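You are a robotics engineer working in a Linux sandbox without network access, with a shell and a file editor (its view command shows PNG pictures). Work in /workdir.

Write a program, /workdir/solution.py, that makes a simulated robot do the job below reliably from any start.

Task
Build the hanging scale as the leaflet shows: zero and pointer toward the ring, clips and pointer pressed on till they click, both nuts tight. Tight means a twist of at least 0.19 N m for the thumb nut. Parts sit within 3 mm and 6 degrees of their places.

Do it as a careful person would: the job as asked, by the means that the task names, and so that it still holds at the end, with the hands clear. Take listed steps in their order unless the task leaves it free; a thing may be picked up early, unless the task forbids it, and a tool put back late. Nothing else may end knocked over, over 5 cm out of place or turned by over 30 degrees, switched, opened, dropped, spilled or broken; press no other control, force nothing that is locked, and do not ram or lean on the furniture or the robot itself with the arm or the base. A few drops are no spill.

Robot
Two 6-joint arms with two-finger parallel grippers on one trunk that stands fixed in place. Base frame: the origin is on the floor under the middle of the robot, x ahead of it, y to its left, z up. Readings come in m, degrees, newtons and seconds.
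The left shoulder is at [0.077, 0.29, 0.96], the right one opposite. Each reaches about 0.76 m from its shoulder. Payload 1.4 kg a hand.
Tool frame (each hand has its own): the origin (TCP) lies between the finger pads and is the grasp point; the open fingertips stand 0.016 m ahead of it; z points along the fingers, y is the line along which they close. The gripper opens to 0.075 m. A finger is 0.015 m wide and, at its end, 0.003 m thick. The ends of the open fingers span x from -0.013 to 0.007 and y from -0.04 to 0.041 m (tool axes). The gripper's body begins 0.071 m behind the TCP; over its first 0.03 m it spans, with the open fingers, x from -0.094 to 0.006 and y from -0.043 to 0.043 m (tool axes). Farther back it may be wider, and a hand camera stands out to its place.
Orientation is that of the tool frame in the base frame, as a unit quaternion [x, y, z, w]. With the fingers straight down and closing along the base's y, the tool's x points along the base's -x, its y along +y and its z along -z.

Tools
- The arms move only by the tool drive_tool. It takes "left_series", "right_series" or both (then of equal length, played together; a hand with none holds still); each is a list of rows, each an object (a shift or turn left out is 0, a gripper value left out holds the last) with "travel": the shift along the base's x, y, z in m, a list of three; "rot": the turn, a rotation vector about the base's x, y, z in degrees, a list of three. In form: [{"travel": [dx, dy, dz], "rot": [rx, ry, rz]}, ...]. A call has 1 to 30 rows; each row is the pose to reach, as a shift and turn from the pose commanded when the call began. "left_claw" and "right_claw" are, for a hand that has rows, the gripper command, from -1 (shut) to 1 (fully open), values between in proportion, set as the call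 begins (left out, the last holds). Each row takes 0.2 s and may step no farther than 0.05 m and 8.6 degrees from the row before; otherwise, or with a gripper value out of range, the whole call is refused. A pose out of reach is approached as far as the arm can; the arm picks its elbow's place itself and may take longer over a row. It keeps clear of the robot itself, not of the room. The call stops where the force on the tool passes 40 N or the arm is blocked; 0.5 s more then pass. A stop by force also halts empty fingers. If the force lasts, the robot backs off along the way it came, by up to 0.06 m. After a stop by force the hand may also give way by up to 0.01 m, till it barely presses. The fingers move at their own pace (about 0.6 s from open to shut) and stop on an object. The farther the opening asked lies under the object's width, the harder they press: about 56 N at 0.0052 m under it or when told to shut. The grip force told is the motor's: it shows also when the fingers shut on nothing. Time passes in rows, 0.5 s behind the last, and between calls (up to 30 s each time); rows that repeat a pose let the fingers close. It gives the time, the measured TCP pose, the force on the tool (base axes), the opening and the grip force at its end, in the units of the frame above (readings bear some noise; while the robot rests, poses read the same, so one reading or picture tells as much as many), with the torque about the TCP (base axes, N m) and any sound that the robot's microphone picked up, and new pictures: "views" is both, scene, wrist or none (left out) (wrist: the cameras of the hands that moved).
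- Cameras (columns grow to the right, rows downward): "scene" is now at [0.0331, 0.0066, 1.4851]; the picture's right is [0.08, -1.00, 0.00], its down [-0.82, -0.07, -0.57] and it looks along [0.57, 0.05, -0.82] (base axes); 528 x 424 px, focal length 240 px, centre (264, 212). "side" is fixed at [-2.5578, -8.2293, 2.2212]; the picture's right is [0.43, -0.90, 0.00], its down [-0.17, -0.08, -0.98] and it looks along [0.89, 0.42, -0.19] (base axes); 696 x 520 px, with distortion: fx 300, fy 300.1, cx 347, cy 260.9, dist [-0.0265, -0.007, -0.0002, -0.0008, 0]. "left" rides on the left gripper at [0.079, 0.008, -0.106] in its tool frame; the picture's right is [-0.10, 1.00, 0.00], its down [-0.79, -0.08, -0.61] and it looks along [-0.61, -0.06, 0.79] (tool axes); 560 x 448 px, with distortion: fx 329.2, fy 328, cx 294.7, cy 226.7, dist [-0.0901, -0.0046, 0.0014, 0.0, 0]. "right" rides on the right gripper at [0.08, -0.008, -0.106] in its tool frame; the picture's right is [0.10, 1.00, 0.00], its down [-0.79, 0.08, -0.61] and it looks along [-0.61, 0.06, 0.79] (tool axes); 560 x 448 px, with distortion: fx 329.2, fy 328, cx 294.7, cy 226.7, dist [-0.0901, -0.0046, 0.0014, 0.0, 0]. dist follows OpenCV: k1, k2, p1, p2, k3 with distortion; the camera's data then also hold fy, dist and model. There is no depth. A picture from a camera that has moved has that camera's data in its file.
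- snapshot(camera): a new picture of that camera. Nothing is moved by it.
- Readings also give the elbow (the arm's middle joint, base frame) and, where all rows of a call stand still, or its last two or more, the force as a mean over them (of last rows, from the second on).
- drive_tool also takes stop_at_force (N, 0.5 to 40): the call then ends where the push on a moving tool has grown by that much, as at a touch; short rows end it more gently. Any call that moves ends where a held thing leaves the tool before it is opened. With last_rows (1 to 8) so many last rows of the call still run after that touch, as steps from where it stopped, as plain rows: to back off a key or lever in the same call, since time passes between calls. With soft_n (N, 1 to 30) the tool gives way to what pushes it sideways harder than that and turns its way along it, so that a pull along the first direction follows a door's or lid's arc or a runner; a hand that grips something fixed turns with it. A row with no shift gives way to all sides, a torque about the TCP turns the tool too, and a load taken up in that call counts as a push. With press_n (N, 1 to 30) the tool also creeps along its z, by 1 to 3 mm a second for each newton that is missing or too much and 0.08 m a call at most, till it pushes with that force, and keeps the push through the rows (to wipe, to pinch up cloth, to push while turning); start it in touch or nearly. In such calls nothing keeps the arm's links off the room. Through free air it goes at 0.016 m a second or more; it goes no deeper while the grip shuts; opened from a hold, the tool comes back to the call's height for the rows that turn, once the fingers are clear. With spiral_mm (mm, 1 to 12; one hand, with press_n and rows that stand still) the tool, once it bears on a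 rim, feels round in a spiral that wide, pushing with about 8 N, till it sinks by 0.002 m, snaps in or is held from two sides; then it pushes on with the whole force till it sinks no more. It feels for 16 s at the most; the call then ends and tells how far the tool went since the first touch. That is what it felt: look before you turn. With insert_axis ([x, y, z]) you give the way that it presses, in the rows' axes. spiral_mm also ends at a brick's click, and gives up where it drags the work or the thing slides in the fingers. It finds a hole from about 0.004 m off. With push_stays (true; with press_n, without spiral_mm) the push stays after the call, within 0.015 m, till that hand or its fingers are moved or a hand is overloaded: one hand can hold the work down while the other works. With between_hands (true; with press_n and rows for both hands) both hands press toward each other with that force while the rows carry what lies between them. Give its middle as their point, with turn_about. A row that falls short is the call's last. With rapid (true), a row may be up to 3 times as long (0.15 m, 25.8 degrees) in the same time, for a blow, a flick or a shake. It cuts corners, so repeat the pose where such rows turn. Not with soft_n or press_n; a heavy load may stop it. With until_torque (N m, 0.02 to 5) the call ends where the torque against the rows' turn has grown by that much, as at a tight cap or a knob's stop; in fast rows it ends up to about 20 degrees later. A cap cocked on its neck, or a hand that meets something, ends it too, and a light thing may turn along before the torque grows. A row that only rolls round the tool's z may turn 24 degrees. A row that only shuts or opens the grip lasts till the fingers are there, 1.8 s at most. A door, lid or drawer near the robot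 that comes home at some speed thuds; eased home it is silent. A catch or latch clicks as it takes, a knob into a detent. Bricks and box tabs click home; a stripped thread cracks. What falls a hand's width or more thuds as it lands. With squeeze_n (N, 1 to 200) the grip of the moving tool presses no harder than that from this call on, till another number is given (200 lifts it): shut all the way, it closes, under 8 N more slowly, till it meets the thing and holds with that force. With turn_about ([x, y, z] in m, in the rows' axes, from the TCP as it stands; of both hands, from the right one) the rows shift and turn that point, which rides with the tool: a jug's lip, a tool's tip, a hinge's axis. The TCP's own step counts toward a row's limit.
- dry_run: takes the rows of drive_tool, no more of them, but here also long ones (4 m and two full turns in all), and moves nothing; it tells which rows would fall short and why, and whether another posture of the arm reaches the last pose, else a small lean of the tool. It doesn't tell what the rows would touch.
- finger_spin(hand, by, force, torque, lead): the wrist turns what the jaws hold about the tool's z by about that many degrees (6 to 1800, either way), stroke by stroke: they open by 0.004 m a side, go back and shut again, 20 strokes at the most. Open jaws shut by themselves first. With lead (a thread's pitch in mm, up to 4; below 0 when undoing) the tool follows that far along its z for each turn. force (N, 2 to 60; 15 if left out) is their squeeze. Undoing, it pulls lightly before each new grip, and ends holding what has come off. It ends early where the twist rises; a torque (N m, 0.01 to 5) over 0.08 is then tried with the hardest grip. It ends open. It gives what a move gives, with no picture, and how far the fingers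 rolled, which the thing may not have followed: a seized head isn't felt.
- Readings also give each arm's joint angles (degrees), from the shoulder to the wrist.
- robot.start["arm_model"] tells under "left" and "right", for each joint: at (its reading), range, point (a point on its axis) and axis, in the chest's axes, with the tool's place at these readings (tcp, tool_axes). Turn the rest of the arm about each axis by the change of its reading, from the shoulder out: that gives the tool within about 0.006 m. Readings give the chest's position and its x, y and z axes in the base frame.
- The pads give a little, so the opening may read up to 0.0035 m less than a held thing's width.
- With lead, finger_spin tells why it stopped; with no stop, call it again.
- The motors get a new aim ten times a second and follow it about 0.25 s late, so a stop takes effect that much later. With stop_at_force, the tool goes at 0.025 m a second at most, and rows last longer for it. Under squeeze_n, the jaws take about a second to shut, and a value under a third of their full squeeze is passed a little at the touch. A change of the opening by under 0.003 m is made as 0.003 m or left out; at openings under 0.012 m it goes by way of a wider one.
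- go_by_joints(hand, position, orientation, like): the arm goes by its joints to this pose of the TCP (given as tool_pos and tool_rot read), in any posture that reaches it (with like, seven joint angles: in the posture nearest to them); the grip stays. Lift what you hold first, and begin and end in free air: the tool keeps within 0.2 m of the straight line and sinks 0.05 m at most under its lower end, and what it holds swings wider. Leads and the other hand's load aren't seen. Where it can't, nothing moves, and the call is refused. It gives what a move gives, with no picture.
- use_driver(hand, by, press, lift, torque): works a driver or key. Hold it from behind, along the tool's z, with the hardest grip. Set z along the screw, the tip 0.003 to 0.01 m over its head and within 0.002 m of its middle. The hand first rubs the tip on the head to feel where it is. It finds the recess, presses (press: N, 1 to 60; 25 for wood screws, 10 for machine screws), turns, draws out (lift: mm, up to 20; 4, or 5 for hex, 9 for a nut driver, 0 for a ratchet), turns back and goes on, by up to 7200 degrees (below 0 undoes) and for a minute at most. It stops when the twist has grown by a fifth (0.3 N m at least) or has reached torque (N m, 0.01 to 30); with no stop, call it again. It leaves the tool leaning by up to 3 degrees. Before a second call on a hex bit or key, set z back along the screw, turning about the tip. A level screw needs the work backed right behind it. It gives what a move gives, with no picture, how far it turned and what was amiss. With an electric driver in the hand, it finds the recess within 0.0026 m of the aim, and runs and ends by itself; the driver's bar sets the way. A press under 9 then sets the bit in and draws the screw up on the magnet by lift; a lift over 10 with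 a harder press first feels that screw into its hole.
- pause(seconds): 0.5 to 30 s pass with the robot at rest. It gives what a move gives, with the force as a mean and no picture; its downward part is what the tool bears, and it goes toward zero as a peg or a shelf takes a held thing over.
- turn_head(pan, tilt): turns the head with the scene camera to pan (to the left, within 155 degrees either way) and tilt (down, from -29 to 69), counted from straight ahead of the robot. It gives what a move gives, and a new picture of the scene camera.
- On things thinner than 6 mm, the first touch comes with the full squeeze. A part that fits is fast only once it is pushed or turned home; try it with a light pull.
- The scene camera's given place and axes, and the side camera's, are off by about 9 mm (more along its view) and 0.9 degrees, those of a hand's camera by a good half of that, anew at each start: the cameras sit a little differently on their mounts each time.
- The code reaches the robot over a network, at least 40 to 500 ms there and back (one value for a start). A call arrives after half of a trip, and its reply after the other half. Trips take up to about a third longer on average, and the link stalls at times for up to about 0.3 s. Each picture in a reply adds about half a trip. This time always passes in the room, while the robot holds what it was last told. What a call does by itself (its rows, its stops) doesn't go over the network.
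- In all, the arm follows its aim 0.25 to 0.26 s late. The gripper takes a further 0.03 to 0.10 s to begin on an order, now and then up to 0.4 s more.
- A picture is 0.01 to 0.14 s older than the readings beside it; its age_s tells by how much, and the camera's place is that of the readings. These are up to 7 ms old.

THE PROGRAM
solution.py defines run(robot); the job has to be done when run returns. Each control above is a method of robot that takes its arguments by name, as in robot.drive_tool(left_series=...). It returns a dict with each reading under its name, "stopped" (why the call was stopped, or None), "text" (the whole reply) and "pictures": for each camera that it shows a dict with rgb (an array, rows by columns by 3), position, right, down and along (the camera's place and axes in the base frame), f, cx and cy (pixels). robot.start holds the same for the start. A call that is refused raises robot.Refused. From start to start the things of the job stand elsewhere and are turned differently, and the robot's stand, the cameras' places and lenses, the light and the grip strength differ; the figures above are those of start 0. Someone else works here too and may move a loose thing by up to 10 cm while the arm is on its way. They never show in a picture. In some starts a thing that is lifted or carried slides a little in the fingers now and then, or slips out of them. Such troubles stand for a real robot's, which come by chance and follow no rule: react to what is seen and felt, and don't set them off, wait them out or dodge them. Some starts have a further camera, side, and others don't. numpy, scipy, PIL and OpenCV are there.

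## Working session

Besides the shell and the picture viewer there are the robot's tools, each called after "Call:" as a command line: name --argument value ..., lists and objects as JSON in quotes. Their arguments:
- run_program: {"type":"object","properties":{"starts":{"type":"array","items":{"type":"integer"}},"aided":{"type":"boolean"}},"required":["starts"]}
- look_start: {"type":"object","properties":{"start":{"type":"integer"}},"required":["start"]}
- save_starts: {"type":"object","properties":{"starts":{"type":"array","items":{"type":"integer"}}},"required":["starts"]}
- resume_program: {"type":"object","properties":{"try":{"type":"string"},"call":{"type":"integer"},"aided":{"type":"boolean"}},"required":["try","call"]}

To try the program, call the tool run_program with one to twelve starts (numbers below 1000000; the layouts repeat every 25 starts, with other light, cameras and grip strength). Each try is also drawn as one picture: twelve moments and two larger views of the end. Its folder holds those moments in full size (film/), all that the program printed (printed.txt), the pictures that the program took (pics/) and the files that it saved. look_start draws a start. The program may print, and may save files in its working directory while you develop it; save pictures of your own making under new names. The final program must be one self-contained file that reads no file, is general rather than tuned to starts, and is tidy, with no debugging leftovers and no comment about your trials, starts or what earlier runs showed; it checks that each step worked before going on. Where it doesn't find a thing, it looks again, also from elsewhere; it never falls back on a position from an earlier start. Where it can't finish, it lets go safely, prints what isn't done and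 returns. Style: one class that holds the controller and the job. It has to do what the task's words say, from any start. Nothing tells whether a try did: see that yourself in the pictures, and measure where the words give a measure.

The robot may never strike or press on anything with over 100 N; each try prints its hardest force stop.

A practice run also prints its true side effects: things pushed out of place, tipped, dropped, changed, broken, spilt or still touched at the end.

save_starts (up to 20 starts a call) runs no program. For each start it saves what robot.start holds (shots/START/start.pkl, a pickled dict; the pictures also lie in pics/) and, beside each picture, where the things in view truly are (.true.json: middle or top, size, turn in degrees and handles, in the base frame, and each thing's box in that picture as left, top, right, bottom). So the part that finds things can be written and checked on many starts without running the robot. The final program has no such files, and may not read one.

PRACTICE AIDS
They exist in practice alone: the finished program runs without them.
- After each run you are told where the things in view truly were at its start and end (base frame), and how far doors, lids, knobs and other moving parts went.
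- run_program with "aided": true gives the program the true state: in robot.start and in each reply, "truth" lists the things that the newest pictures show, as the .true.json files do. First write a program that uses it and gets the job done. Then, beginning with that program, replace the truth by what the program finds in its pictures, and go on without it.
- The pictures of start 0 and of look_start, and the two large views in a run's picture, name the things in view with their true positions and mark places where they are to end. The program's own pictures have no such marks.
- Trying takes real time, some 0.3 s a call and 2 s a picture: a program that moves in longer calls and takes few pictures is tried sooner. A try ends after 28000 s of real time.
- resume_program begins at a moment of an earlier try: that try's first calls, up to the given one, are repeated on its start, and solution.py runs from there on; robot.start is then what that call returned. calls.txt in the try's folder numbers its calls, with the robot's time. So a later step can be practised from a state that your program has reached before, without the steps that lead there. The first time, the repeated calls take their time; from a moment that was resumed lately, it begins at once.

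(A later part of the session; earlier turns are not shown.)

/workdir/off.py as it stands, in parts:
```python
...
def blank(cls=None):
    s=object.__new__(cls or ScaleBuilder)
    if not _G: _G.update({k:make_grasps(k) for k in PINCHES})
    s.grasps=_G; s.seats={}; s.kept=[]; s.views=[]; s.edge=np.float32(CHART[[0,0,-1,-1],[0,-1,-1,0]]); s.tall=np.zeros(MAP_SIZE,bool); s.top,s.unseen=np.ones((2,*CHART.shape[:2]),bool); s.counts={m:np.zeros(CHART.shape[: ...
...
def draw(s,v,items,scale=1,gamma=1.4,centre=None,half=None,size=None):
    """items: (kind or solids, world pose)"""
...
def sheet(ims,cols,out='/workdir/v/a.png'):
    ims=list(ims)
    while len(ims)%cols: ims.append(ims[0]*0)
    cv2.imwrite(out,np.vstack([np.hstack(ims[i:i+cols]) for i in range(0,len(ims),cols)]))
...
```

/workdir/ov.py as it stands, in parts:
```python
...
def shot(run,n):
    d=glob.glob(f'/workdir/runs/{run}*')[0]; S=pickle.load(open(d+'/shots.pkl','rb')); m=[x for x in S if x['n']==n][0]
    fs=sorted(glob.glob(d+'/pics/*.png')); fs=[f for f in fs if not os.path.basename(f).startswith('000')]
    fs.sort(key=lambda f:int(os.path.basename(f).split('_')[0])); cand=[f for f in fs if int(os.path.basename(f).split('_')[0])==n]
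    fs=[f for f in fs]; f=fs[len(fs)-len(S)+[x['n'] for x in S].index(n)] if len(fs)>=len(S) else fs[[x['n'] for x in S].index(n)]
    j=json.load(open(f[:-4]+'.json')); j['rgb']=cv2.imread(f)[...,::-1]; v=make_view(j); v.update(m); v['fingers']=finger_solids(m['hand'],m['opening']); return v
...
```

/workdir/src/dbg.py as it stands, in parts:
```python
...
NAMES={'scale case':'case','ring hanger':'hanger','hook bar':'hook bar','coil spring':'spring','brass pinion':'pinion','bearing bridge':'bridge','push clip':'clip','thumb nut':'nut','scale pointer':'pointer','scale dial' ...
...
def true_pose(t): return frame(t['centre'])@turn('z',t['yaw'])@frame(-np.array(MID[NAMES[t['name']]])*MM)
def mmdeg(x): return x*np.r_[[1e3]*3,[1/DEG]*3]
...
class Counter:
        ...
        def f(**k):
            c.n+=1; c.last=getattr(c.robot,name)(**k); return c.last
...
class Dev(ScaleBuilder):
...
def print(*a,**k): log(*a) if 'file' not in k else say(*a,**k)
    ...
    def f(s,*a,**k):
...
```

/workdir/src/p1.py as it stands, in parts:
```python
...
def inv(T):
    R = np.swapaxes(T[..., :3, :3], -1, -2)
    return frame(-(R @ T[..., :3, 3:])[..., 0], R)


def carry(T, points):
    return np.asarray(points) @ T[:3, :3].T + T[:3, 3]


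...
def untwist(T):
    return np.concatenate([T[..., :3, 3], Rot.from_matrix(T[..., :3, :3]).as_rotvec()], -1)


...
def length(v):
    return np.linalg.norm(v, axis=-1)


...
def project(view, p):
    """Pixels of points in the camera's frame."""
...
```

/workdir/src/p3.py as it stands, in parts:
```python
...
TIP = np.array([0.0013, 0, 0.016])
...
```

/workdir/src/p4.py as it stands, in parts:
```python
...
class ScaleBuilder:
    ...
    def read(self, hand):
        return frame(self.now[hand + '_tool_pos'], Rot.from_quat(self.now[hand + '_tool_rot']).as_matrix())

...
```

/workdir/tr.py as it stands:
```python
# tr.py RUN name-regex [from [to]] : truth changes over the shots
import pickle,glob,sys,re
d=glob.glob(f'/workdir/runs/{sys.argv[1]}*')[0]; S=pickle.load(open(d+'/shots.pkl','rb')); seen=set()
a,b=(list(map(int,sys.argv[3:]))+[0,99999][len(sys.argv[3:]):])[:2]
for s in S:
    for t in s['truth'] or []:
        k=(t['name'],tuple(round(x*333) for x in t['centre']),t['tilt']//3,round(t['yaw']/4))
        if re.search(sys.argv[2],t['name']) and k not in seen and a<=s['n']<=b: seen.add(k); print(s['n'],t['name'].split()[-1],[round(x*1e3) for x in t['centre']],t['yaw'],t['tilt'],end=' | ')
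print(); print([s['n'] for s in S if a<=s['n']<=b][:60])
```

```bash
cd /workdir && cat src/p1.py
```

```text
"""Builds the hanging scale: finds the parts with the hand cameras, then fits them in the leaflet's order."""
import cv2
import numpy as np
from scipy.linalg import block_diag
from scipy.optimize import least_squares
from scipy.spatial import ConvexHull
from scipy.spatial.transform import Rotation as Rot

MM, DEG = 1e-3, np.pi / 180
HANDS = ('left', 'right')


# ---------------------------------------------------------------- poses

def frame(pos=(0, 0, 0), rot=np.eye(3)):
    pos, rot = np.asarray(pos, float), np.asarray(rot, float)
    T = np.zeros(np.broadcast_shapes(pos.shape[:-1], rot.shape[:-2]) + (4, 4))
    T[..., :3, :3], T[..., :3, 3], T[..., 3, 3] = rot, pos, 1
    return T


def turn(axis, degrees):
    """Poses that are turned about one axis."""
    return frame(rot=Rot.from_rotvec(np.multiply.outer(np.radians(degrees), np.eye(3)['xyz'.index(axis)])).as_matrix())


def inv(T):
    R = np.swapaxes(T[..., :3, :3], -1, -2)
    return frame(-(R @ T[..., :3, 3:])[..., 0], R)


def carry(T, points):
    return np.asarray(points) @ T[:3, :3].T + T[:3, 3]


def raised(T, height):
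    return frame((0, 0, height)) @ T


def twist(x):
    return frame(x[..., :3], Rot.from_rotvec(x[..., 3:]).as_matrix())


def untwist(T):
    return np.concatenate([T[..., :3, 3], Rot.from_matrix(T[..., :3, :3]).as_rotvec()], -1)


def gap(A, B):
    """The shift and the turn, along the base's axes, that take pose A to pose B."""
    return untwist(frame(B[..., :3, 3] - A[..., :3, 3], B[..., :3, :3] @ np.swapaxes(A[..., :3, :3], -1, -2)))


def length(v):
    return np.linalg.norm(v, axis=-1)


def unit(v):
    return v / np.maximum(length(v), 1e-12)[..., None]


def heading(T):
    return np.degrees(np.arctan2(T[1, 0] - T[0, 1], T[0, 0] + T[1, 1]))


def doubt(T, shift, rise, lean, spin):
    """The covariance, in a body's own axes, of errors (mm and degrees) sideways, upward, in tilt and in heading."""
    R = np.kron(np.eye(2), T[:3, :3])
    return R.T @ np.diag(np.square([shift * MM, shift * MM, rise * MM, lean * DEG, lean * DEG, spin * DEG])) @ R


# ---------------------------------------------------------------- solids

COLOURS = {'blue': (45, 95, 160), 'steel': (120, 118, 118), 'black': (42, 42, 46), 'void': (8, 8, 8), 'brass': (175, 130, 30),
           'zinc': (205, 205, 210), 'paper': (225, 215, 205), 'red': (200, 25, 25), 'wood': (120, 75, 40),
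           'bench': (75, 125, 90), 'hand': (45, 43, 43), 'glass': (105, 120, 105)}
MATERIALS = list(COLOURS)
ALBEDO = np.array(list(COLOURS.values()), float)


def hull(corners, material, drawn=True):
    """A convex solid from its corners (mm). One that isn't drawn only hides what lies behind it."""
    v = np.array(corners, float) * MM
    planes = ConvexHull(v).equations
    planes = planes[np.sort(np.unique(planes.round(6) + 0.0, axis=0, return_index=True)[1])]
    on = np.abs(v @ planes[:, :3].T + planes[:, 3]) < 1e-7
    lines = [(v[i], v[j]) for i in range(len(v)) for j in range(i) if drawn and (on[i] & on[j]).sum() >= 2]
    return dict(planes=planes, lines=lines, material=MATERIALS.index(material), blocks=[v],
                centre=v.mean(0), reach=length(v - v.mean(0)).max())


def prism(outline, z0, z1, material, drawn=True):
    return hull([(x, y, z) for z in (z0, z1) for x, y in outline], material, drawn)


def box(x0, x1, y0, y1, z0, z1, material, drawn=True):
    return prism([(x0, y0), (x1, y0), (x1, y1), (x0, y1)], z0, z1, material, drawn)


def tube(x, y, z0, z1, radius, material, bore=0.0, arc=None, lying=False):
    """A cylinder or tube along z (mm). Lying: along y, with y for its height. arc limits it to a range of degrees."""
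    R = np.array([[1., 0, 0], [0, 0, 1], [0, -1, 0]]) if lying else np.eye(3)
    centre = np.array((x, (z0 + z1) / 2, y) if lying else (x, y, (z0 + z1) / 2)) * MM
    half, radius, bore = abs(z1 - z0) / 2 * MM, radius * MM, bore * MM
    a = np.radians(np.linspace(*(arc or (0, 360)), 33 if radius > 0.02 else 13))
    rims = np.array([np.c_[r * np.cos(a), r * np.sin(a), 0 * a + z] for r in (radius, bore) for z in (-half, half)])
    rims = rims @ R.T + centre
    blocks = [rims[:, i:i + 2].reshape(-1, 3) for i in range(len(a) - 1)] if bore else [rims[:2].reshape(-1, 3)]
    return dict(R=R, centre=centre, half=half, radius=radius, bore=bore, material=MATERIALS.index(material),
                arc=None if arc is None else np.radians(arc), reach=np.hypot(half, radius), blocks=blocks)


def hole(x, y, z, radius):
    """The dark mouth of a bore."""
    return tube(x, y, z - 0.02, z + 0.02, radius, 'void')


def moved(solids, T):
    out = []
    for s in solids:
        s = dict(s, centre=carry(T, s['centre']), blocks=[carry(T, b) for b in s['blocks']])
        if 'planes' in s:
            s.update(planes=s['planes'] @ inv(T), lines=[carry(T, ends) for ends in s['lines']])
        else:
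            s.update(R=T[:3, :3] @ s['R'])
        out.append(s)
    return out


def corners(solids):
    return np.vstack([b for s in solids for b in s['blocks']])


def hit_solid(s, eye, rays):
    """Distance to a solid along each ray from the eye (inf: none), and the normal there."""
    with np.errstate(divide='ignore', invalid='ignore'):
        if 'planes' in s:
            N = s['planes'][:, :3]
            rate = rays @ N.T
            t = -(N @ eye + s['planes'][:, 3]) / rate
            enter = np.where(rate < 0, t, -np.inf)
            near, far = enter.max(1), np.where(rate >= 0, t, np.inf).min(1)
            return np.where((near < far) & (near > 0), near, np.inf), N[enter.argmax(1)]
        o, d = (eye - s['centre']) @ s['R'], rays @ s['R']
        a, b = d[:, 0] ** 2 + d[:, 1] ** 2, d[:, :2] @ o[:2]
        best, normal = np.full(len(d), np.inf), np.zeros_like(d)
        cap = np.sign(o[2])
        for radius, side in ((s['radius'], 1), (s['bore'], -1), (None, 0)):
            if radius == 0:
                continue
            if side:
                t = (-b - side * np.sqrt(b * b - a * (o[:2] @ o[:2] - radius ** 2))) / a
                p = o + t[:, None] * d
                ok, n = np.abs(p[:, 2]) <= s['half'], p * (side / radius, side / radius, 0)
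            else:
                t = (cap * s['half'] - o[2]) / d[:, 2]
                p = o + t[:, None] * d
                r = np.hypot(p[:, 0], p[:, 1])
                ok, n = (r <= s['radius']) & (r >= s['bore']), np.broadcast_to((0, 0, cap), d.shape)
            ok &= (t > 0) & (t < best)
            if s['arc'] is not None:
                ok &= (np.arctan2(p[:, 1], p[:, 0]) - s['arc'][0]) % (2 * np.pi) <= s['arc'][1] - s['arc'][0]
            best[ok], normal[ok] = t[ok], n[ok]
        return best, normal @ s['R'].T


def cast(scene, rays):
    """What rays from the camera meet in a scene of (solids, pose in the camera): distance, normal, material, body."""
    dist, normal = np.full(len(rays), np.inf), np.zeros_like(rays)
    material, body = np.full(len(rays), MATERIALS.index('bench')), np.full(len(rays), -1)
    for k, (solids, T) in enumerate(scene):
        eye, local = -T[:3, 3] @ T[:3, :3], rays @ T[:3, :3]
        to, reach = np.array([s['centre'] for s in solids]) - eye, np.array([s['reach'] for s in solids])
        close = (to @ local.T) ** 2 > ((to * to).sum(1) - reach ** 2 - 1e-9)[:, None]
        for j in np.flatnonzero(close.any(1)):
            near = np.flatnonzero(close[j])
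            t, n = hit_solid(solids[j], eye, local[near])
            first = t < dist[near]
            i = near[first]
            dist[i], normal[i], material[i], body[i] = t[first], n[first] @ T[:3, :3].T, solids[j]['material'], k
    return dist, normal, material, body


def outline(solids, eye, step):
    """Points and directions along every edge and contour of the solids as seen from the eye, hidden or not."""
    points, ways = [], []

    def spaced(span, least):
        n = max(least, int(span / step))
        return (np.arange(n) + 0.5) / n

    def line(a, b):
        u = spaced(length(b - a), 1)
        points.append(a + u[:, None] * (b - a))
        ways.append(np.tile(unit(b - a), (len(u), 1)))

    def spoke(s, a):
        return np.stack([np.cos(a), np.sin(a), 0 * a], -1) @ s['R'].T

    for s in solids:
        if 'planes' in s:
            for a, b in s['lines']:
                line(a, b)
            continue
        a0, a1 = (0, 2 * np.pi) if s['arc'] is None else s['arc']
        up = s['R'][:, 2] * s['half']
        for r in filter(None, (s['radius'], s['bore'])):
            a = a0 + (a1 - a0) * spaced(r * (a1 - a0), 12)
            for end in (up, -up) if s['half'] > 0.2 * MM else (up,):
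                points.append(s['centre'] + end + r * spoke(s, a))
                ways.append(spoke(s, a + np.pi / 2))
        o = (eye - s['centre']) @ s['R']
        spread = np.arccos(min(1.0, s['radius'] / max(np.hypot(o[0], o[1]), 1e-9)))
        uprights = [(s['radius'], np.arctan2(o[1], o[0]) + k * spread) for k in (1, -1)]
        if s['arc'] is not None:
            uprights += [(r, a) for r in (s['radius'], s['bore']) for a in (a0, a1)]
        for r, a in uprights if s['half'] > 0.5 * MM else ():
            foot = s['centre'] + r * spoke(s, np.float64(a))
            line(foot - up, foot + up)
    return np.vstack(points), np.vstack(ways)


# ---------------------------------------------------------------- fitting solids to the edges in a picture

HUE_FIRST = np.float32(2.0 * np.eye(3) - 1.3 / 3)  # a change of hue counts for more than a shadow


def make_view(picture):
    K = np.array([[picture['f'], 0, picture['cx']], [0, picture.get('fy', picture['f']), picture['cy']], [0, 0, 1.]])
    axes = Rot.from_matrix(np.array([picture['right'], picture['down'], picture['along']]).T).as_matrix()
    return dict(K=K, dist=np.array(picture.get('dist', np.zeros(5)), float), rgb=np.ascontiguousarray(picture['rgb']),
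                read=frame(picture['position'], axes))


def per_picture(work):
    """Keeps what is worked out from a view's picture, for the latest picture only."""
    kept = [None, None]

    def result(view):
        if kept[0] is not view['rgb']:
            kept[:] = view['rgb'], work(view)
        return kept[1]
    return result


@per_picture
def tones(view):
    gain = np.float32(100.0 / max(np.percentile(view['rgb'].max(2), 70), 20))
    return np.log(cv2.GaussianBlur(np.float32(view['rgb']), (0, 0), 0.7) * gain + 25) @ HUE_FIRST


@per_picture
def slopes(view):
    soft = cv2.GaussianBlur(tones(view), (0, 0), 1.0)
    return [cv2.copyMakeBorder(cv2.Sobel(soft, cv2.CV_32F, *d, scale=0.125), *[64] * 4, cv2.BORDER_CONSTANT) for d in ((1, 0), (0, 1))]


def project(view, p):
    """Pixels of points in the camera's frame."""
    k1, k2, p1, p2, k3 = view['dist']
    z = np.maximum(p[..., 2], 1e-3)
    x, y = p[..., 0] / z, p[..., 1] / z
    r = np.minimum(x * x + y * y, 2.0)
    g = 1 + r * (k1 + r * (k2 + r * k3))
    K = view['K']
    return np.stack([K[0, 0] * (x * g + 2 * p1 * x * y + p2 * (r + 2 * x * x)) + K[0, 2],
                     K[1, 1] * (y * g + p1 * (r + 2 * y * y) + 2 * p2 * x * y) + K[1, 2]], -1)


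def rays_at(view, pixels):
    pixels, stop = np.array(pixels, float).reshape(-1, 1, 2), (cv2.TERM_CRITERIA_COUNT, 12, 0)
    xy = cv2.undistortPointsIter(pixels, view['K'], view['dist'], None, None, stop)[:, 0]
    return unit(np.c_[xy, np.ones(len(xy))])


def sparse_pixels(view):
    return np.stack(np.meshgrid(*[np.arange(1.5, n, 4) for n in view['rgb'].shape[1::-1]]), -1)


def inside(view, p, border=4):
    uv, size = project(view, p), np.array(view['rgb'].shape[1::-1])
    return (p[..., 2] > 0.02) & (uv > border).all(-1) & (uv < size - 1 - border).all(-1)


def sample(image, pixels):
    grid = pixels.astype(np.float32)
    return cv2.remap(image, grid[..., 0], grid[..., 1], cv2.INTER_LINEAR, borderMode=cv2.BORDER_REPLICATE)


def edges(view, solids, T, others, spacing=3.0):
    """The edges of a body that should show in a view, with the change of colour to be expected across each."""
    P, W = outline(solids, inv(T)[:3, 3], spacing * length(T[:3, 3]) / view['K'][0, 0])
    scene = [(solids, T)] + [([s for s in body if MATERIALS[s['material']] != 'glass'], pose) for body, pose in others]
    p = carry(T, P)
    keep = np.flatnonzero(inside(view, p))
    keep = keep[cast(scene, unit(p[keep]))[0] > length(p[keep]) - 0.5 * MM]
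    if len(keep) < 10:
        return None
    uv = project(view, p[keep])
    across = unit(project(view, carry(T, P[keep] + 1e-4 * W[keep])) - uv)[:, ::-1] * (1, -1)
    _, normal, material, body = cast(scene, rays_at(view, np.vstack([uv - 1.2 * across, uv + 1.2 * across])))
    shade = np.where(body < 0, 1.0, 0.62 + 0.38 * np.maximum(normal @ view['read'][2, :3], -0.3))
    tone = (np.log(ALBEDO[material] * shade[:, None] * 0.8 + 25) @ HUE_FIRST).reshape(2, -1, 3)
    size = length(tone[1] - tone[0])
    own, change = body.reshape(2, -1) == 0, unit(tone[1] - tone[0])
    fold = np.equal(*material.reshape(2, -1))
    good = (size > 0.15) & own.any(0) & ~(fold & (material[:len(fold)] == MATERIALS.index('black')))
    if good.sum() < 10:
        return None
    e = dict(P=P[keep], W=W[keep], change=change, size=size, across=across, fold=fold,
             growth=np.c_[1.0 * own[0] - own[1], np.tanh(change.sum(1) * 2)])
    return {name: values[good] for name, values in e.items()}


def find_edges(view, e, T, reach):
    """Where each expected edge lies in the picture: its normal, its offset along that (px), and its strength."""
    uv = project(view, carry(T, e['P']))
    across = unit(project(view, carry(T, e['P'] + 1e-4 * e['W'])) - uv)[:, ::-1] * (1, -1)
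    s = np.arange(-reach - 1, reach + 1.01, 0.5)
    line, along = uv[:, None] + s[None, :, None] * across[:, None], across[:, None, ::-1] * (1, -1)
    profile = np.einsum('nsc,nc->ns', sum(sample(tones(view), line + k * along) for k in (-1, 0, 1)) / 3, e['change'])
    slope, s = profile[:, 2:] - profile[:, :-2], s[1:-1]
    slope = np.where(e['fold'][:, None], np.maximum(slope, -0.7 * slope), slope)
    mid = slope[:, 1:-1]
    peak = (mid >= slope[:, :-2]) & (mid > slope[:, 2:]) & (mid > 0.012)
    merit = peak * np.minimum(mid, 0.25 * e['size'][:, None]) * np.exp(-0.5 * (s[1:-1] / (0.7 * reach)) ** 2)
    i, n = merit.argmax(1) + 1, np.arange(len(uv))
    a, b, c = slope[n, i - 1], slope[n, i], slope[n, i + 1]
    offset = s[i] + 0.25 * np.clip((a - c) / np.minimum(a - 2 * b + c, -1e-9), -1, 1)
    return across, offset, np.where(merit.max(1) > 0, b, 0)


def pose_rates(view, P, T, across):
    """How far each edge point moves along its normal (px) for a shift and a turn of the body in its own axes."""
    p = carry(T, P)
    uv = project(view, p)
    g = np.stack([((project(view, p + 1e-5 * T[:3, k]) - uv) * across).sum(1) / 1e-5 for k in range(3)], 1)
    return np.hstack([g, np.cross(P, g)])


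def slide(view, e, T, reach):
    """Shifts a body in the picture, by up to reach px, to where its edges show best. Gives the pose and its merit."""
    uv = project(view, carry(T, e['P']))
    pick = slice(None, None, max(1, len(uv) // 200))
    (gx, gy), n = slopes(view), 2 * reach + 1
    total, most = np.zeros((n, n), np.float32), 0.04 + 0.05 * e['size'][pick]
    first = np.rint(uv[pick]).astype(int) + 64 - reach
    for (u, v), (nx, ny), change, cap in zip(first, e['across'][pick], e['change'][pick], most):
        total += np.clip(gx[v:v + n, u:u + n] @ np.float32(nx * change) + gy[v:v + n, u:u + n] @ np.float32(ny * change), -0.03, cap)
    dv, du = np.array(np.unravel_index(total.argmax(), total.shape)) - reach
    a, b = rays_at(view, [uv.mean(0), uv.mean(0) + (du, dv)])
    return frame(rot=Rot.from_rotvec(np.cross(a, b)).as_matrix()) @ T, total.max() / most.sum()


def fit(view, solids, T0, spread, others=(), reaches=(5, 3, 2), search=0, start=None, spacing=3.0):
    """The pose of a body in the camera's frame from its edges, given a guess T0 with the covariance spread.

    Blur makes outlines and bright faces grow or shrink a little, so two such amounts are fitted along with the pose.
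    share is the part of the expected edges that was found in place."""
    prior, T = block_diag(np.linalg.inv(spread), np.eye(2) / 0.4 ** 2), T0 if start is None else start
    lost = dict(T=T0, share=0.0, count=0, cov=spread)
    if search:
        e = edges(view, solids, T, others, spacing)
        if e is None:
            return lost
        T = slide(view, e, T, search)[0]
    for reach in reaches:
        e = edges(view, solids, T, others, spacing)
        if e is None:
            return lost
        for _ in range(2):
            across, offset, strength = find_edges(view, e, T, reach)
            J = np.c_[pose_rates(view, e['P'], T, across), e['growth']]
            x, off = np.zeros(8), np.r_[untwist(inv(T0) @ T), 0, 0]
            for _ in range(4):
                miss = offset - J @ x
                w = np.minimum(strength / 0.08, 1) / (1 + (miss / (0.25 * reach)) ** 2) ** 2 / (0.4 * reach) ** 2
                H = J.T @ (w[:, None] * J) + prior
                x = np.linalg.solve(H, J.T @ (w * offset) - prior @ off)
            T = T @ twist(x[:6])
    good = (strength > 0.025) & (np.abs(miss) < 1.0)
    return dict(T=T, share=np.average(good, weights=np.minimum(e['size'], 0.8)), count=int(good.sum()), cov=np.linalg.inv(H)[:6, :6])
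```

```bash
cd /workdir && python ov.py 047_start107 3 400 351:-:90 354:-:90 357:-:90 351:pinion:90 354:pinion:90 357:pinion:90
```

```text
(no output)
```

View /workdir/v/a.png

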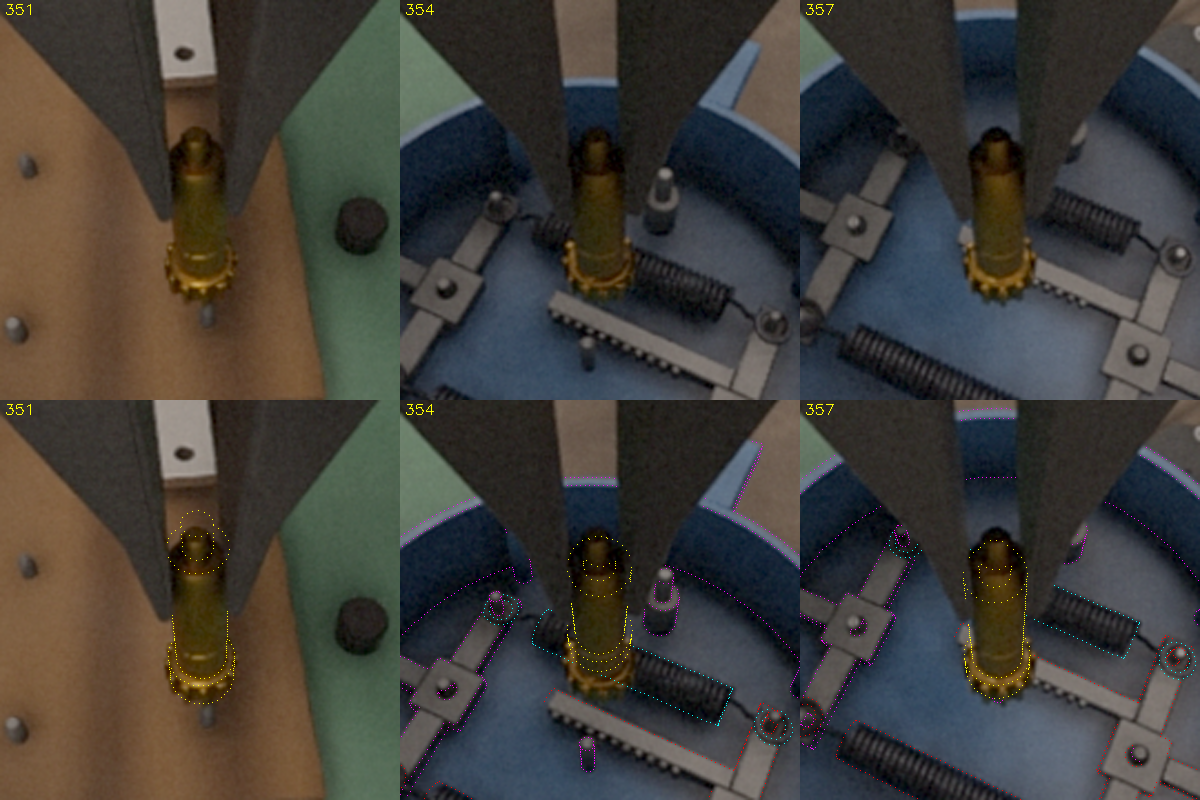

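```bash
cd /workdir && cat off.py | head -60; cat bias.py; cat tilts.py
```

```text
import os,glob,json,sys
_cwd=os.getcwd()
exec(''.join(open(f).read() for f in sorted(glob.glob('/workdir/src/p*.py')))+open('/workdir/src/dbg.py').read().replace("open('log.txt', 'w')","sys.stdout"))
def unpack(v):
    v=dict(v); rgb=cv2.imdecode(v['rgb'],-1); R=v['read']
    w=make_view(dict(f=v['K'][0,0],fy=v['K'][1,1],cx=v['K'][0,2],cy=v['K'][1,2],dist=v['dist'],rgb=rgb,position=R[:3,3],right=R[:3,0],down=R[:3,1],along=R[:3,2]))
    return dict(v,**w,fingers=v['hand'] and finger_solids(v['hand'],v['opening']))
_G={}
def blank(cls=None):
    s=object.__new__(cls or ScaleBuilder)
    if not _G: _G.update({k:make_grasps(k) for k in PINCHES})
    s.grasps=_G; s.seats={}; s.kept=[]; s.views=[]; s.edge=np.float32(CHART[[0,0,-1,-1],[0,-1,-1,0]]); s.tall=np.zeros(MAP_SIZE,bool); s.top,s.unseen=np.ones((2,*CHART.shape[:2]),bool); s.counts={m:np.zeros(CHART.shape[:2]) for m in('bench','wood','paper')}; return s
def survey(run,views=True):
    d=pickle.load(open(f'/workdir/runs/{run}/survey.pkl','rb')); s=blank(); s.__dict__.update(d['state'])
    if 'given_root' not in d['state']:
        s.given_root=dict(s.root)
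        if s.sightings: s.calibrate(); s.calibrate()
    if views: s.views=[dict(unpack(v),n=i) for i,v in enumerate(d['views'])]
    return s
def truth(start):
    out=[]
    for f in glob.glob(f'/workdir/shots/{start%25}/pics/*.true.json')+glob.glob(f'/workdir/extra/{start%25}.json'):
        d=json.load(open(f))
        for t in d['things'] if isinstance(d,dict) else d:
            if not any(u['name']==t['name'] and u['centre']==t['centre'] for u in out): out.append(t)
    return out
def draw(s,v,items,scale=1,gamma=1.4,centre=None,half=None,size=None):
    """items: (kind or solids, world pose)"""
    im=(255*(v['rgb'][...,::-1]/255.)**(1/gamma)).astype(np.uint8); Ci=inv(v['camera'] if 'camera' in v else s.camera(v)); pts=[]
    items=[(SHAPES[k] if isinstance(k,str) else k,Ci@T) for k,T in items]
    for k,(solids,T) in enumerate(items):
        e=edges(v,solids,T,[it for j,it in enumerate(items) if j!=k]+[(v['fingers'],inv(s.mount[v['hand']]))],2.)
        pts.append(project(v,carry(T,e['P'])) if e else np.zeros((0,2)))
    x0=y0=0
    if size:
        if centre is None:
            p=pts[0] if len(pts[0]) else np.array([[0,0],[560,448]]); centre=(p.max(0)+p.min(0))/2; half=half or int((p.max(0)-p.min(0)).max()/2+15)
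        x0,y0=int(centre[0])-half,int(centre[1])-half
        im=cv2.copyMakeBorder(im,400,400,400,400,0)[y0+400:y0+400+2*half,x0+400:x0+400+2*half]; scale=size/(2*half)
        im=cv2.resize(im,(size,size),interpolation=cv2.INTER_CUBIC)
    else: im=cv2.resize(im,None,fx=scale,fy=scale,interpolation=cv2.INTER_CUBIC if scale>=1 else cv2.INTER_AREA)
    for k,uv in enumerate(pts):
        for u in ((uv-(x0,y0)+0.5)*scale-0.5).round().astype(int):
            if 0<=u[0]<im.shape[1] and 0<=u[1]<im.shape[0]: im[u[1],u[0]]=[(0,255,255),(255,0,255),(0,0,255),(255,255,0)][min(k,1+k%3)]
    return im[::-1,::-1].copy()
def sheet(ims,cols,out='/workdir/v/a.png'):
    ims=list(ims)
    while len(ims)%cols: ims.append(ims[0]*0)
    cv2.imwrite(out,np.vstack([np.hstack(ims[i:i+cols]) for i in range(0,len(ims),cols)]))
def ortho(s,v,z,x0,x1,y0,y1,res,T=np.eye(4)):
    xs=np.arange(x1,x0,-res); ys=np.arange(y1,y0,-res); X,Y=np.meshgrid(xs,ys,indexing='ij')
    p=carry(inv(s.camera(v))@T,np.stack([X,Y,0*X+z],-1)); im=sample(v['rgb'],project(v,p))*inside(v,p,0)[...,None]
    im=(255*(im[...,::-1]/255.)**(1/1.4)).astype(np.uint8).copy(); return im
def gridlines(im,x0,x1,y0,y1,res,step):
    for x in np.arange(np.ceil(x0/step)*step,x1,step):
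        i=int(round((x1-x)/res)); im[min(i,len(im)-1),::3]=255; cv2.putText(im,'%d'%round(x*1e3),(0,i),0,.35,(0,255,255))
    for y in np.arange(np.ceil(y0/step)*step,y1,step):
        j=int(round((y1-y)/res)); im[::3,min(j,im.shape[1]-1)]=255; cv2.putText(im,'%d'%round(y*1e3),(j,10),0,.35,(0,255,255))
    return im
def mapimg(s,scale=.4):
# bias.py RUN..: for held parts near the case: error (case frame, mm) of the kept pose and of the free fit, against the truth
import sys
exec(open('/workdir/off.py').read())
MID.update({'hanger':(0,40.3,8),'hook bar':(0,-11.5,8)})
rows={}
for run in sys.argv[1:]:
  for d in sorted(glob.glob(f'/workdir/runs/{run}*')):
    for m in pickle.load(open(d+'/shots.pkl','rb')):
        held=[p for p in m['poses'] if p[2] and p[0]!='case']; cf=[f for f in m['fits'] if f[0]=='case']
        if not held or not cf or not m['truth']: continue
        kind=held[0][0]; ff=[f for f in m['fits'] if f[0]==kind]
        tr=[t for t in m['truth'] if t['name'] in NAMES]; c=[true_pose(t) for t in tr if NAMES[t['name']]=='case']; p=[true_pose(t) for t in tr if NAMES[t['name']]==kind]
        if not c or not p or not ff: continue
        C=cf[-1][1]; rel=lambda T:(inv(C)@T)[:3,3]*1e3; t=min([(inv(c[0])@T)[:3,3]*1e3 for T in p],key=lambda t:length(t-rel(held[0][1])))
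        ray=unit(rel(held[0][1])-rel(m['camera'])); side=unit(np.cross(ray,UP)); up=np.cross(side,ray); B=np.array([ray,side,up])
        rows.setdefault((d.split('/')[-1],kind),[]).append(np.r_[B@(rel(held[0][1])-t),B@(rel(ff[0][1])-t),ff[0][2]*10,cf[-1][2]*10,np.degrees(np.arccos(-ray[2]))])
print('kept(ray,side,up) free(ray,side,up) share*10 caseshare*10 slant')
for k,r in rows.items(): print(k[0][4:],k[1],len(r),np.median(r,0))
# tilts.py RUN.. : per grasp, jumps of the estimated hold (deg) and est/true tilt before and after
import sys
exec(open('/workdir/ov.py').read().split("if __name__")[0])
for d in sorted(sum((glob.glob(f'/workdir/runs/{r}*') for r in sys.argv[1:]),[])):
    if not os.path.exists(d+'/shots.pkl'): continue
    S=pickle.load(open(d+'/shots.pkl','rb')); prev=None; out=[]
    for m in S:
        held=[(k,T) for k,T,h,se in m['poses'] if h and h==m['hand']]
        if not held or not m['truth']: prev=None; continue
        k,T=held[0]; tr=[t for t in m['truth'] if NAMES.get(t['name'])==k]; tool=m['camera']@inv(m['mount']); H=inv(tool)@T
        true=min(tr,key=lambda t:length(np.array(t['centre'])-T[:3,3]))['tilt'] if tr else -1; tilt=lambda T:np.degrees(np.arccos(np.clip(T[2,2],-1,1)))
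        if prev and prev[0]==k and k!='case':
            j=np.degrees(np.arccos(np.clip(H[:3,2]@prev[1][:3,2],-1,1)))
            if j>2.5: out.append('%s#%d j%.0f (%.0f>%.0f true %d)%s'%(k[:4],prev[2]['n'],j,tilt(prev[3]@prev[1]),tilt(prev[3]@H),prev[4],''.join(' %.2f'%x for x in (lambda f:(max(f[:2]),max(f)))([f[2] for f in prev[2]['fits'] if f[0]==k]))))
        prev=(k,H,m,tool,true)
    print(d.split('/')[-1],'; '.join(out[:14]))
```

```bash
cd /workdir && for s in 108 109 110 111 112 113 114; do python lg.py 047_start$s "fit_part pinion" "fit_part bridge" | sed -e 's/F \[[^]]*\] w [0-9. ]*//g' | cut -c1-900; done | head -120
```

```text
== 047_start108

> fit_part pinion 0 [call 317]
<route 0.0 left 24 tilt 0 from [469.8 249.4 748.4] h-0.1 t0.0 to None cpu 0.0
> take pinion [call 317]; lower left -0.5 Fz 1.1; grip w 10.8;< take True
> insert pinion [call 328]; offset #348 [0.5 -0.2 23.4 -0.1 0.1 0.3] true [0.7 -0.7 22 -0 5 ]; call 349 {4} l [378.6 15.4 814.4] ; offset #350 [0.4 -1.1 21.4 -0.1 0.4 0.3] true [0 -1.4 20 -0 5 ]; offset #361 [0.1 0.1 23 -0.5 0 0.7] true [1.4 0 24 -0 5 ]; call 362 {4} l [378.7 13.2 804 ] ; offset #363 [0.2 -0.2 8.9 -0.5 0.4 0.2] true [1.4 0 10 -0 5 ]; STOP 364 stopped in row 5 (left hand): it sank and bears again, or is held from two sides; the commanded pose is now the measured one; call 364 {7, 'spiral_mm': 3} l [379.8 14.8 797.2] the left tool went since the first touch: [0.0009, 0.0016, -0.0077] | stopped in row 5 (left hand): it sank and bears again, or is held from two sides; the co; offset #365 [-0.5 0.4 1.9 0.3 0.8 0.5] true [0 0 2 -0 2];< insert None; grip w 28.8
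RELEASE pinion #368 est [0 0 0] true [0 0 0 -0 0]
CHECKPOINT insert ('pinion', 0) 368 t=606
> draw_back [call 368]
> fit_part bridge 0 [call 368]
== 047_start109

== 047_start110

> fit_part pinion 0 [call 319]
<route 0.0 left 24 tilt 0 from [466.8 296.8 748.8] h-0.1 t0.0 to None cpu 0.0
> take pinion [call 319]; lower left -1.2 Fz 2.1; grip w 10.7;< take True
> insert pinion [call 331]; offset #346 [0.1 -0.3 22.3 -0.2 0.3 -0.1] true [3.2 -1.6 20 -0 5 ]; call 347 {4} l [391.2 -13.3 804.3] ; offset #348 [-0.6 0.1 12.9 0.5 0.3 -0.2] true [2.7 -0.7 10 -0 5 ]; offset #369 [-0.6 0.2 24.1 0.4 1.1 0.1] true [3.6 -0.2 18 -0 6 ]; call 373 {4} l [387.9 -16.1 803.2] ; offset #374 [-2 0.7 14.4 0 0.2 0.3] true [1.4 -0.4 10 -0 5 ]; STOP 375 stopped in row 5 (left hand): it sank and bears again, or is held from two sides; the commanded pose is now the measured one; call 375 {7, 'spiral_mm': 3} l [391.1 -12.4 797.2] the left tool went since the first touch: [0.0009, 0.0016, -0.0072] | stopped in row 5 (left hand): it sank and bears again, or is held from two sides; the c; offset #376 [-3.6 1 8.3 0.6 0.1 -0.2] true [0.5 -0.9 3 -0 2 ];< insert None; grip w 28.7
RELEASE pinion #379 est [0 0 0] true [0 0 0 -0 0]
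CHECKPOINT insert ('pinion', 0) 379 t=702
> draw_back [call 379]
> fit_part bridge 0 [call 379]
== 047_start111

> fit_part pinion 0 [call 375]
<route 0.0 left 24 tilt 0 from [469.2 147.5 749 ] h-0.0 t0.0 to None cpu 0.0
> take pinion [call 375]; lower left 0.0 Fz 1.7; grip w 10.8;< take True
> insert pinion [call 387]; offset #408 [7.8 2.2 25.1 0.8 -1.6 -0.3] true [18.6 4.3 15 -0 27 ]
Trying again: the case has moved.
> empty_hands [call 412]; call 413 {'stop_at_force': 25} l [388.2 15.2 846.5] 
> put pinion [call 413]; STOP 418 stopped in row 5 (left hand): the held thing left the tool; the commanded pose is now the measured one; note 418 stopped in row 5 (left hand): the held thing left the tool; the commanded pose is now the measured one; lower left -3.2 Fz 0.5; grip w 18.1
> seek pinion [call 422]
add pinion [359.6 420.7 748 ] h32.7 t90.2 #424
> seek_case [call 424]
> draw_back [call 426]; lower left 1.3 Fz 2.4; grip w 23.5; grip w 40.5
> seek_case [call 436]
> fit_part pinion 0 [call 438]
<route 13.9 left 81 tilt 23 from [343.4 446 749 ] h32.7 t90.0 to [378.3 414.2 749 ] h180.0 t90.0 cpu 0.6
> take pinion [call 438]; lower left -1.7 Fz 1.6; grip w 10.8;< take True
> put pinion [call 447]; lower left -0.9 Fz 4.3; grip w 28.6
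<route 8.9 left 80 tilt 30 from [377.1 414.9 749 ] h179.9 t90.0 to [378.3 444.3 741.5] h45.0 t0.0 cpu 0.6
> take pinion [call 456]; lower left -0.3 Fz 2.0; grip w 10.5;< take True
> put pinion [call 466]; lower left -2.6 Fz 4.1; grip w 28.6
<route 2.0 left 24 tilt 0 from [375.8 447.7 741.5] h45.0 t0.0 to None cpu 0.0
> take pinion [call 474]; lower left 0.8 Fz 1.7; grip w 10.5;< take True
> insert pinion [call 485]; offset #492 [-0.3 -0.1 22.6 0.2 -0 0 ] true [0.3 -1.4 21 0 1 ]; call 493 {4} l [398.1 20 795.9] ; offset #494 [2.8 1.1 2.6 1.9 -5.6 -0.1] true [0 0 0 0 1];< insert None; grip w 28.6
RELEASE pinion #499 est [0 0 0] true [0 0 0 0 0]
CHECKPOINT insert ('pinion', 0) 499 t=753
> draw_back [call 499]
> fit_part bridge 0 [call 499]
== 047_start112

> fit_part pinion 0 [call 327]
<route 0.0 left 24 tilt 0 from [471.9 246 752.6] h-0.4 t0.0 to None cpu 0.0
> take pinion [call 327]; lower left -0.3 Fz 2.1; grip w 10.8;< take True
> insert pinion [call 337]; offset #339 [0.5 -6.4 71.1 0.2 -5.7 0.6] true [2 -6.4 66 -0 1 ]
Trying again: the pinion has slipped.
> empty_hands [call 342]; call 343 {'stop_at_force': 25} l [376.1 82.7 889.9] 
> put pinion [call 343]; lower left 4.5 Fz 8.5; grip w 28.8
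> seek_case [call 352]
> draw_back [call 354]
> fit_part pinion 0 [call 354]
<route 2.3 left 23 tilt 7 from [547.4 227.9 739.7] h-30.0 t0.0 to None cpu 0.0
> take pinion [call 354]; lower left -2.2 Fz 0.3; grip w 10.8;< take True
> insert pinion [call 364]; offset #381 [-0.2 0.1 24.1 -0.3 -0.1 -0.4] true [1.4 -0 23 -0 4 ]; call 382 {4} l [375.5 85.4 811.1] ; offset #383 [-0.5 -0.7 20.7 -0.5 0.6 -0.5] true [2.1 -0.7 20 -0 5 ]; offset #401 [-0.3 0.9 24.3 -0 -0.1 0.1] true [0.7 0.7 24 -0 4 ]; call 404 {4} l [376.5 86.5 811.1] ; offset #405 [-1.2 -0.3 19.5 -0.1 0.2 -0.5] true [0.7 -0.7 20 -0 4 ]; call 406 {7, 'spiral_mm': 3} l [376.4 85.5 810.5] the left tool went since the first touch: [0.0007, -0.0003, 0.0001]; offset #407 [-3.7 0.4 19.2 -0 2.6 -0.4] true [0 0 20 -0 6]; offset #420 [0.3 0.1 24.1 -0 -0.3 0.2] true [1.4 -0 24 -0 3 ]; call 421 {4} l [377 85.3 796.7] 
Trying again: the pinion has slipped.
> empty_hands [call 422]; call 423 {'stop_at_force': 25} l [377 85.7 821.2] 
> put pinion [call 423]; lower left -0.7 Fz 4.8; grip w 28.8
> seek_case [call 431]
> draw_back [call 433]
> fit_part pinion 0 [call 433]
<route 4.3 left 23 tilt 8 from [546 229.4 739.7] h-30.0 t0.0 to None cpu 0.6
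> take pinion [call 433]; lower left -1.2 Fz 2.0; grip w 10.8;< take True
> insert pinion [call 443]; offset #454 [-0.1 -0 23.2 -0.1 0.1 0.1] true [0 0 22 -0 0]; call 455 {4} l [378.1 86.3 791.8] ; offset #456 [-0.5 0.3 0.7 -0 0.3 0.4] true [0 0 0 -0 0];< insert None; grip w 28.8
RELEASE pinion #459 est [0 0 0] true [0 0 0 -0 0]
CHECKPOINT insert ('pinion', 0) 459 t=740
> draw_back [call 459]
> fit_part bridge 0 [call 459]
== 047_start113

> fit_part pinion 0 [call 322]
<route 4.2 left 24 tilt 0 from [518.9 294.2 750.9] h-0.0 t0.0 to [426.2 36.3 740.7] h135.0 t0.0 cpu 0.6
> take pinion [call 322]; lower left -1.8 Fz 1.5; grip w 10.7;< take True
> put pinion [call 334]; lower left 2.0 Fz 11.6; grip w 28.9
<route 0.2 right 23 tilt 8 from [426.5 37.6 740.7] h-120.0 t0.0 to None cpu 0.0
> take pinion [call 342]; lower left 2.7 Fz 2.3; grip w 10.7;< take True
> insert pinion [call 354]; offset #366 [-0.7 -0.1 23 -0.2 -0 0.2] true [-1.2 -0.7 23 0 0 ]; call 367 {4} r [455.5 -155 813.6] ; offset #368 [-0.8 -0.6 19.9 -0.4 0.7 -0 ] true [-0.6 -1.9 20 0 1 ]; offset #374 [0.2 -0.3 24.2 -0.1 -0.1 0.4] true [-0.3 -1 23 0 0 ]; call 375 {4} r [456.7 -154.4 793.6] ; offset #376 [0.3 1.1 -0.2 0 0.1 0.2] true [0 0 0 0 0];< insert None; grip w 28.9
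RELEASE pinion #379 est [0 0 0] true [0 0 0 0 0]
CHECKPOINT insert ('pinion', 0) 379 t=643
> draw_back [call 379]
> fit_part bridge 0 [call 379]
== 047_start114

> fit_part pinion 0 [call 425]
<route 4.5 left 27 tilt 22 from [571.1 198.6 749.1] h75.0 t0.0 to [474.2 -11.7 740.8] h45.0 t0.0 cpu 0.6
> take pinion [call 425]; lower left 0.1 Fz 2.1; grip w 10.5;< take True
> put pinion [call 437]; lower left 0.3 Fz 8.4; grip w 28.9
<route 0.5 right 23 tilt 7 from [476.5 -14.6 740.8] h15.0 t0.0 to None cpu 0.0
> take pinion [call 445]; lower left 0.0 Fz 1.8; grip w 10.5;< take True
> insert pinion [call 457]; offset #472 [-0.2 0.3 24.6 -0.1 0.5 -0.3] true [0 0 24 -0 1]; call 473 {4} r [483.8 -206.2 791.9] ; offset #474 [-0.1 0.4 0.6 -0.1 1.1 -0.4] true [1 -0.3 0 -0 1 ];< insert None; grip w 28.5
RELEASE pinion #477 est [0 0 0] true [0 0 0 -0 0]
CHECKPOINT insert ('pinion', 0) 477 t=676
> draw_back [call 477]
> fit_part bridge 0 [call 477]
```

```bash
cd /workdir && cat > tv.py <<'EOF'
# tv.py cols size half RUN:n[:kind] ... : held part drawn at its TRUE pose (camera from the case fit); upright only
import sys
exec(open('/workdir/ov.py').read().split("if __name__")[0])
cols,size,half=map(int,sys.argv[1:4]); ims=[]
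for a in sys.argv[4:]:
    run,n=a.split(':')[:2]; v=shot(run,int(n)); s=blank(); s.mount={v['hand']:v['mount']}
    k,T0=[(k,T) for k,T,h,se in v['poses'] if h][0]
    C=[f for f in v['fits'] if f[0]=='case'][-1][1]
    tr=[t for t in v['truth'] if t['name'] in NAMES]; c=[true_pose(t) for t in tr if NAMES[t['name']]=='case'][0]
    t=min([t for t in tr if NAMES[t['name']]==k],key=lambda t:length(np.array(t['centre'])-T0[:3,3])); T=C@inv(c)@true_pose(t)
    print(a,t['size'],t['tilt'],'in tool',mmdeg(untwist(inv(v['camera']@inv(v['mount']))@T))[:3], 'kept',mmdeg(untwist(inv(v['camera']@inv(v['mount']))@T0))[:3])
    ims.append(draw(s,v,[(k,T)],size=size,centre=project(v,carry(inv(v['mount']),TIP)),half=half,gamma=2.0))
sheet(ims,cols)
EOF
python tv.py 3 420 55 047_start107:354 047_start112:339 047_start112:454 047_start113:366 047_start114:472 047_start111:492
```

```text
047_start107:354 [0.015, 0.015, 0.06] 0 in tool [-1.2 -0.5 56.8] kept [ 1.8  0.5 49.6]
047_start112:339 [0.015, 0.015, 0.06] 1 in tool [-3.6  0.1 54.5] kept [-2.  -0.2 49. ]
047_start112:454 [0.015, 0.015, 0.06] 0 in tool [-4.3  0.3 48.1] kept [-4.1  0.3 46.9]
047_start113:366 [0.015, 0.015, 0.06] 0 in tool [-4.1  0.3 50.7] kept [-4.8  0.9 50.5]
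047_start114:472 [0.015, 0.015, 0.06] 1 in tool [-5.6  0.4 48.9] kept [-5.3  0.5 48.3]
047_start111:492 [0.015, 0.015, 0.06] 1 in tool [ 0.8 -0.2 51.5] kept [ 1.1  1.3 49.9]
```

View /workdir/v/a.png

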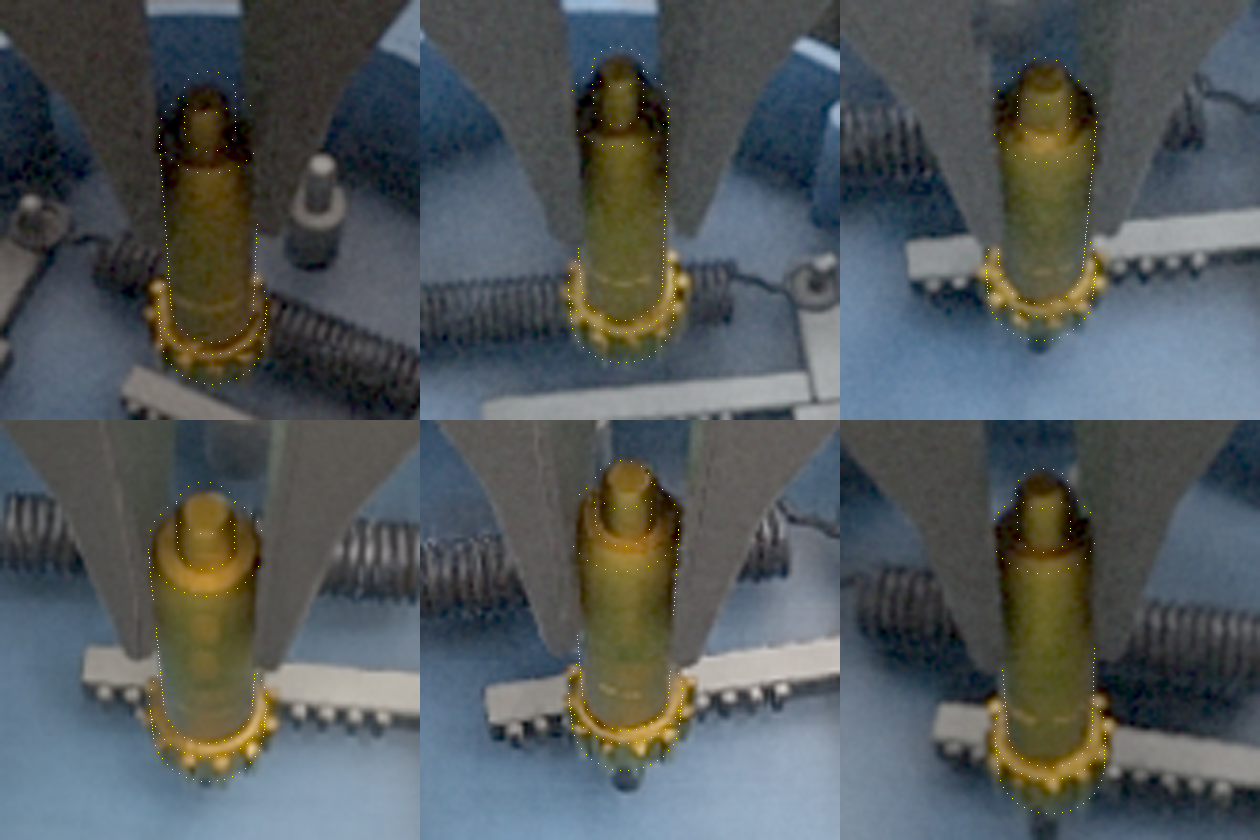

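```bash
cd /workdir; python tr.py 047_start107 "case" 340 600; python lg.py 047_start107 "Trying again: the pinion" | cut -c1-300 | head -20
```

```text
342 case [439, 57, 773] -150.0 0 | 399 case [436, 56, 773] -150.0 0 | 403 case [435, 55, 773] -150.0 0 | 409 case [433, 53, 773] -150.0 0 | 414 case [425, 45, 773] -150.0 0 | 426 case [423, 42, 773] -150.0 0 | 442 case [421, 40, 773] -150.0 0 | 454 case [420, 37, 773] -150.0 0 | 467 case [415, 33, 773] -150.0 0 | 475 case [411, 30, 773] -149.0 0 | 479 case [408, 29, 773] -149.0 0 | 484 case [406, 28, 773] -149.0 0 | 492 case [402, 24, 773] -149.0 0 | 500 case [400, 22, 773] -149.0 0 | 512 case [396, 18, 773] -149.0 0 | 516 case [392, 14, 773] -149.0 0 | 520 case [388, 10, 773] -149.0 3 | 524 case [381, 0, 772] -146.0 4 | 532 case [380, -3, 772] -146.0 5 | 543 case [379, -6, 772] -146.0 5 | 558 case [380, -7, 772] -146.0 4 | 563 case [367, 200, 767] -120.0 20 | 
[342, 344, 351, 354, 357, 360, 363, 367, 371, 375, 379, 384, 388, 392, 396, 399, 403, 407, 409, 414, 418, 422, 426, 430, 435, 438, 442, 446, 450, 452, 454, 459, 463, 467, 471, 475, 479, 484, 488, 492, 496, 500, 505, 507, 512, 516, 520, 524, 528, 532, 535, 539, 543, 547, 551, 556, 558, 563, 572, 574]
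== 047_start107

Trying again: the pinion does not go on.
> empty_hands [call 560]; call 561 {'stop_at_force': 25} l [360.6 -11.1 829.4] F [-2.2 -1.9 -9.4] w 10.7 54.5 
> put pinion [call 561]; STOP 568 stopped in row 4 (left hand): the force on the tool passed its limit at 46 N (the readings are from after the stop); the commanded pose is now the measured one; note 568 stopped in row 4 (left hand): the force on the tool passed its limit at 46 N (the readings are f
> seek pinion [call 572]
> seek_case [call 593]
Traceback (most recent call last):; File "solution.py", line 2186, in _persist; File "solution.py", line 2052, in persist; File "solution.py", line 2044, in empty_hands; File "solution.py", line 1668, in put; File "solution.py", line 1509, in seek; File "solution.py", line 1195, in find; File "solut
RuntimeError: the case is lost from sight

Stopped, as the case is lost from sight Not fitted: pinion, bridge, clip, clip, dial, pointer, cover, nut, nut
> empty_hands [call 608]
FINAL hook bar n/a | hanger n/a | spring n/a | spring n/a | pinion n/a | bridge n/a | clip n/a | clip n/a | dial n/a | pointer n/a | cover n/a | nut n/a | nut n/a
```

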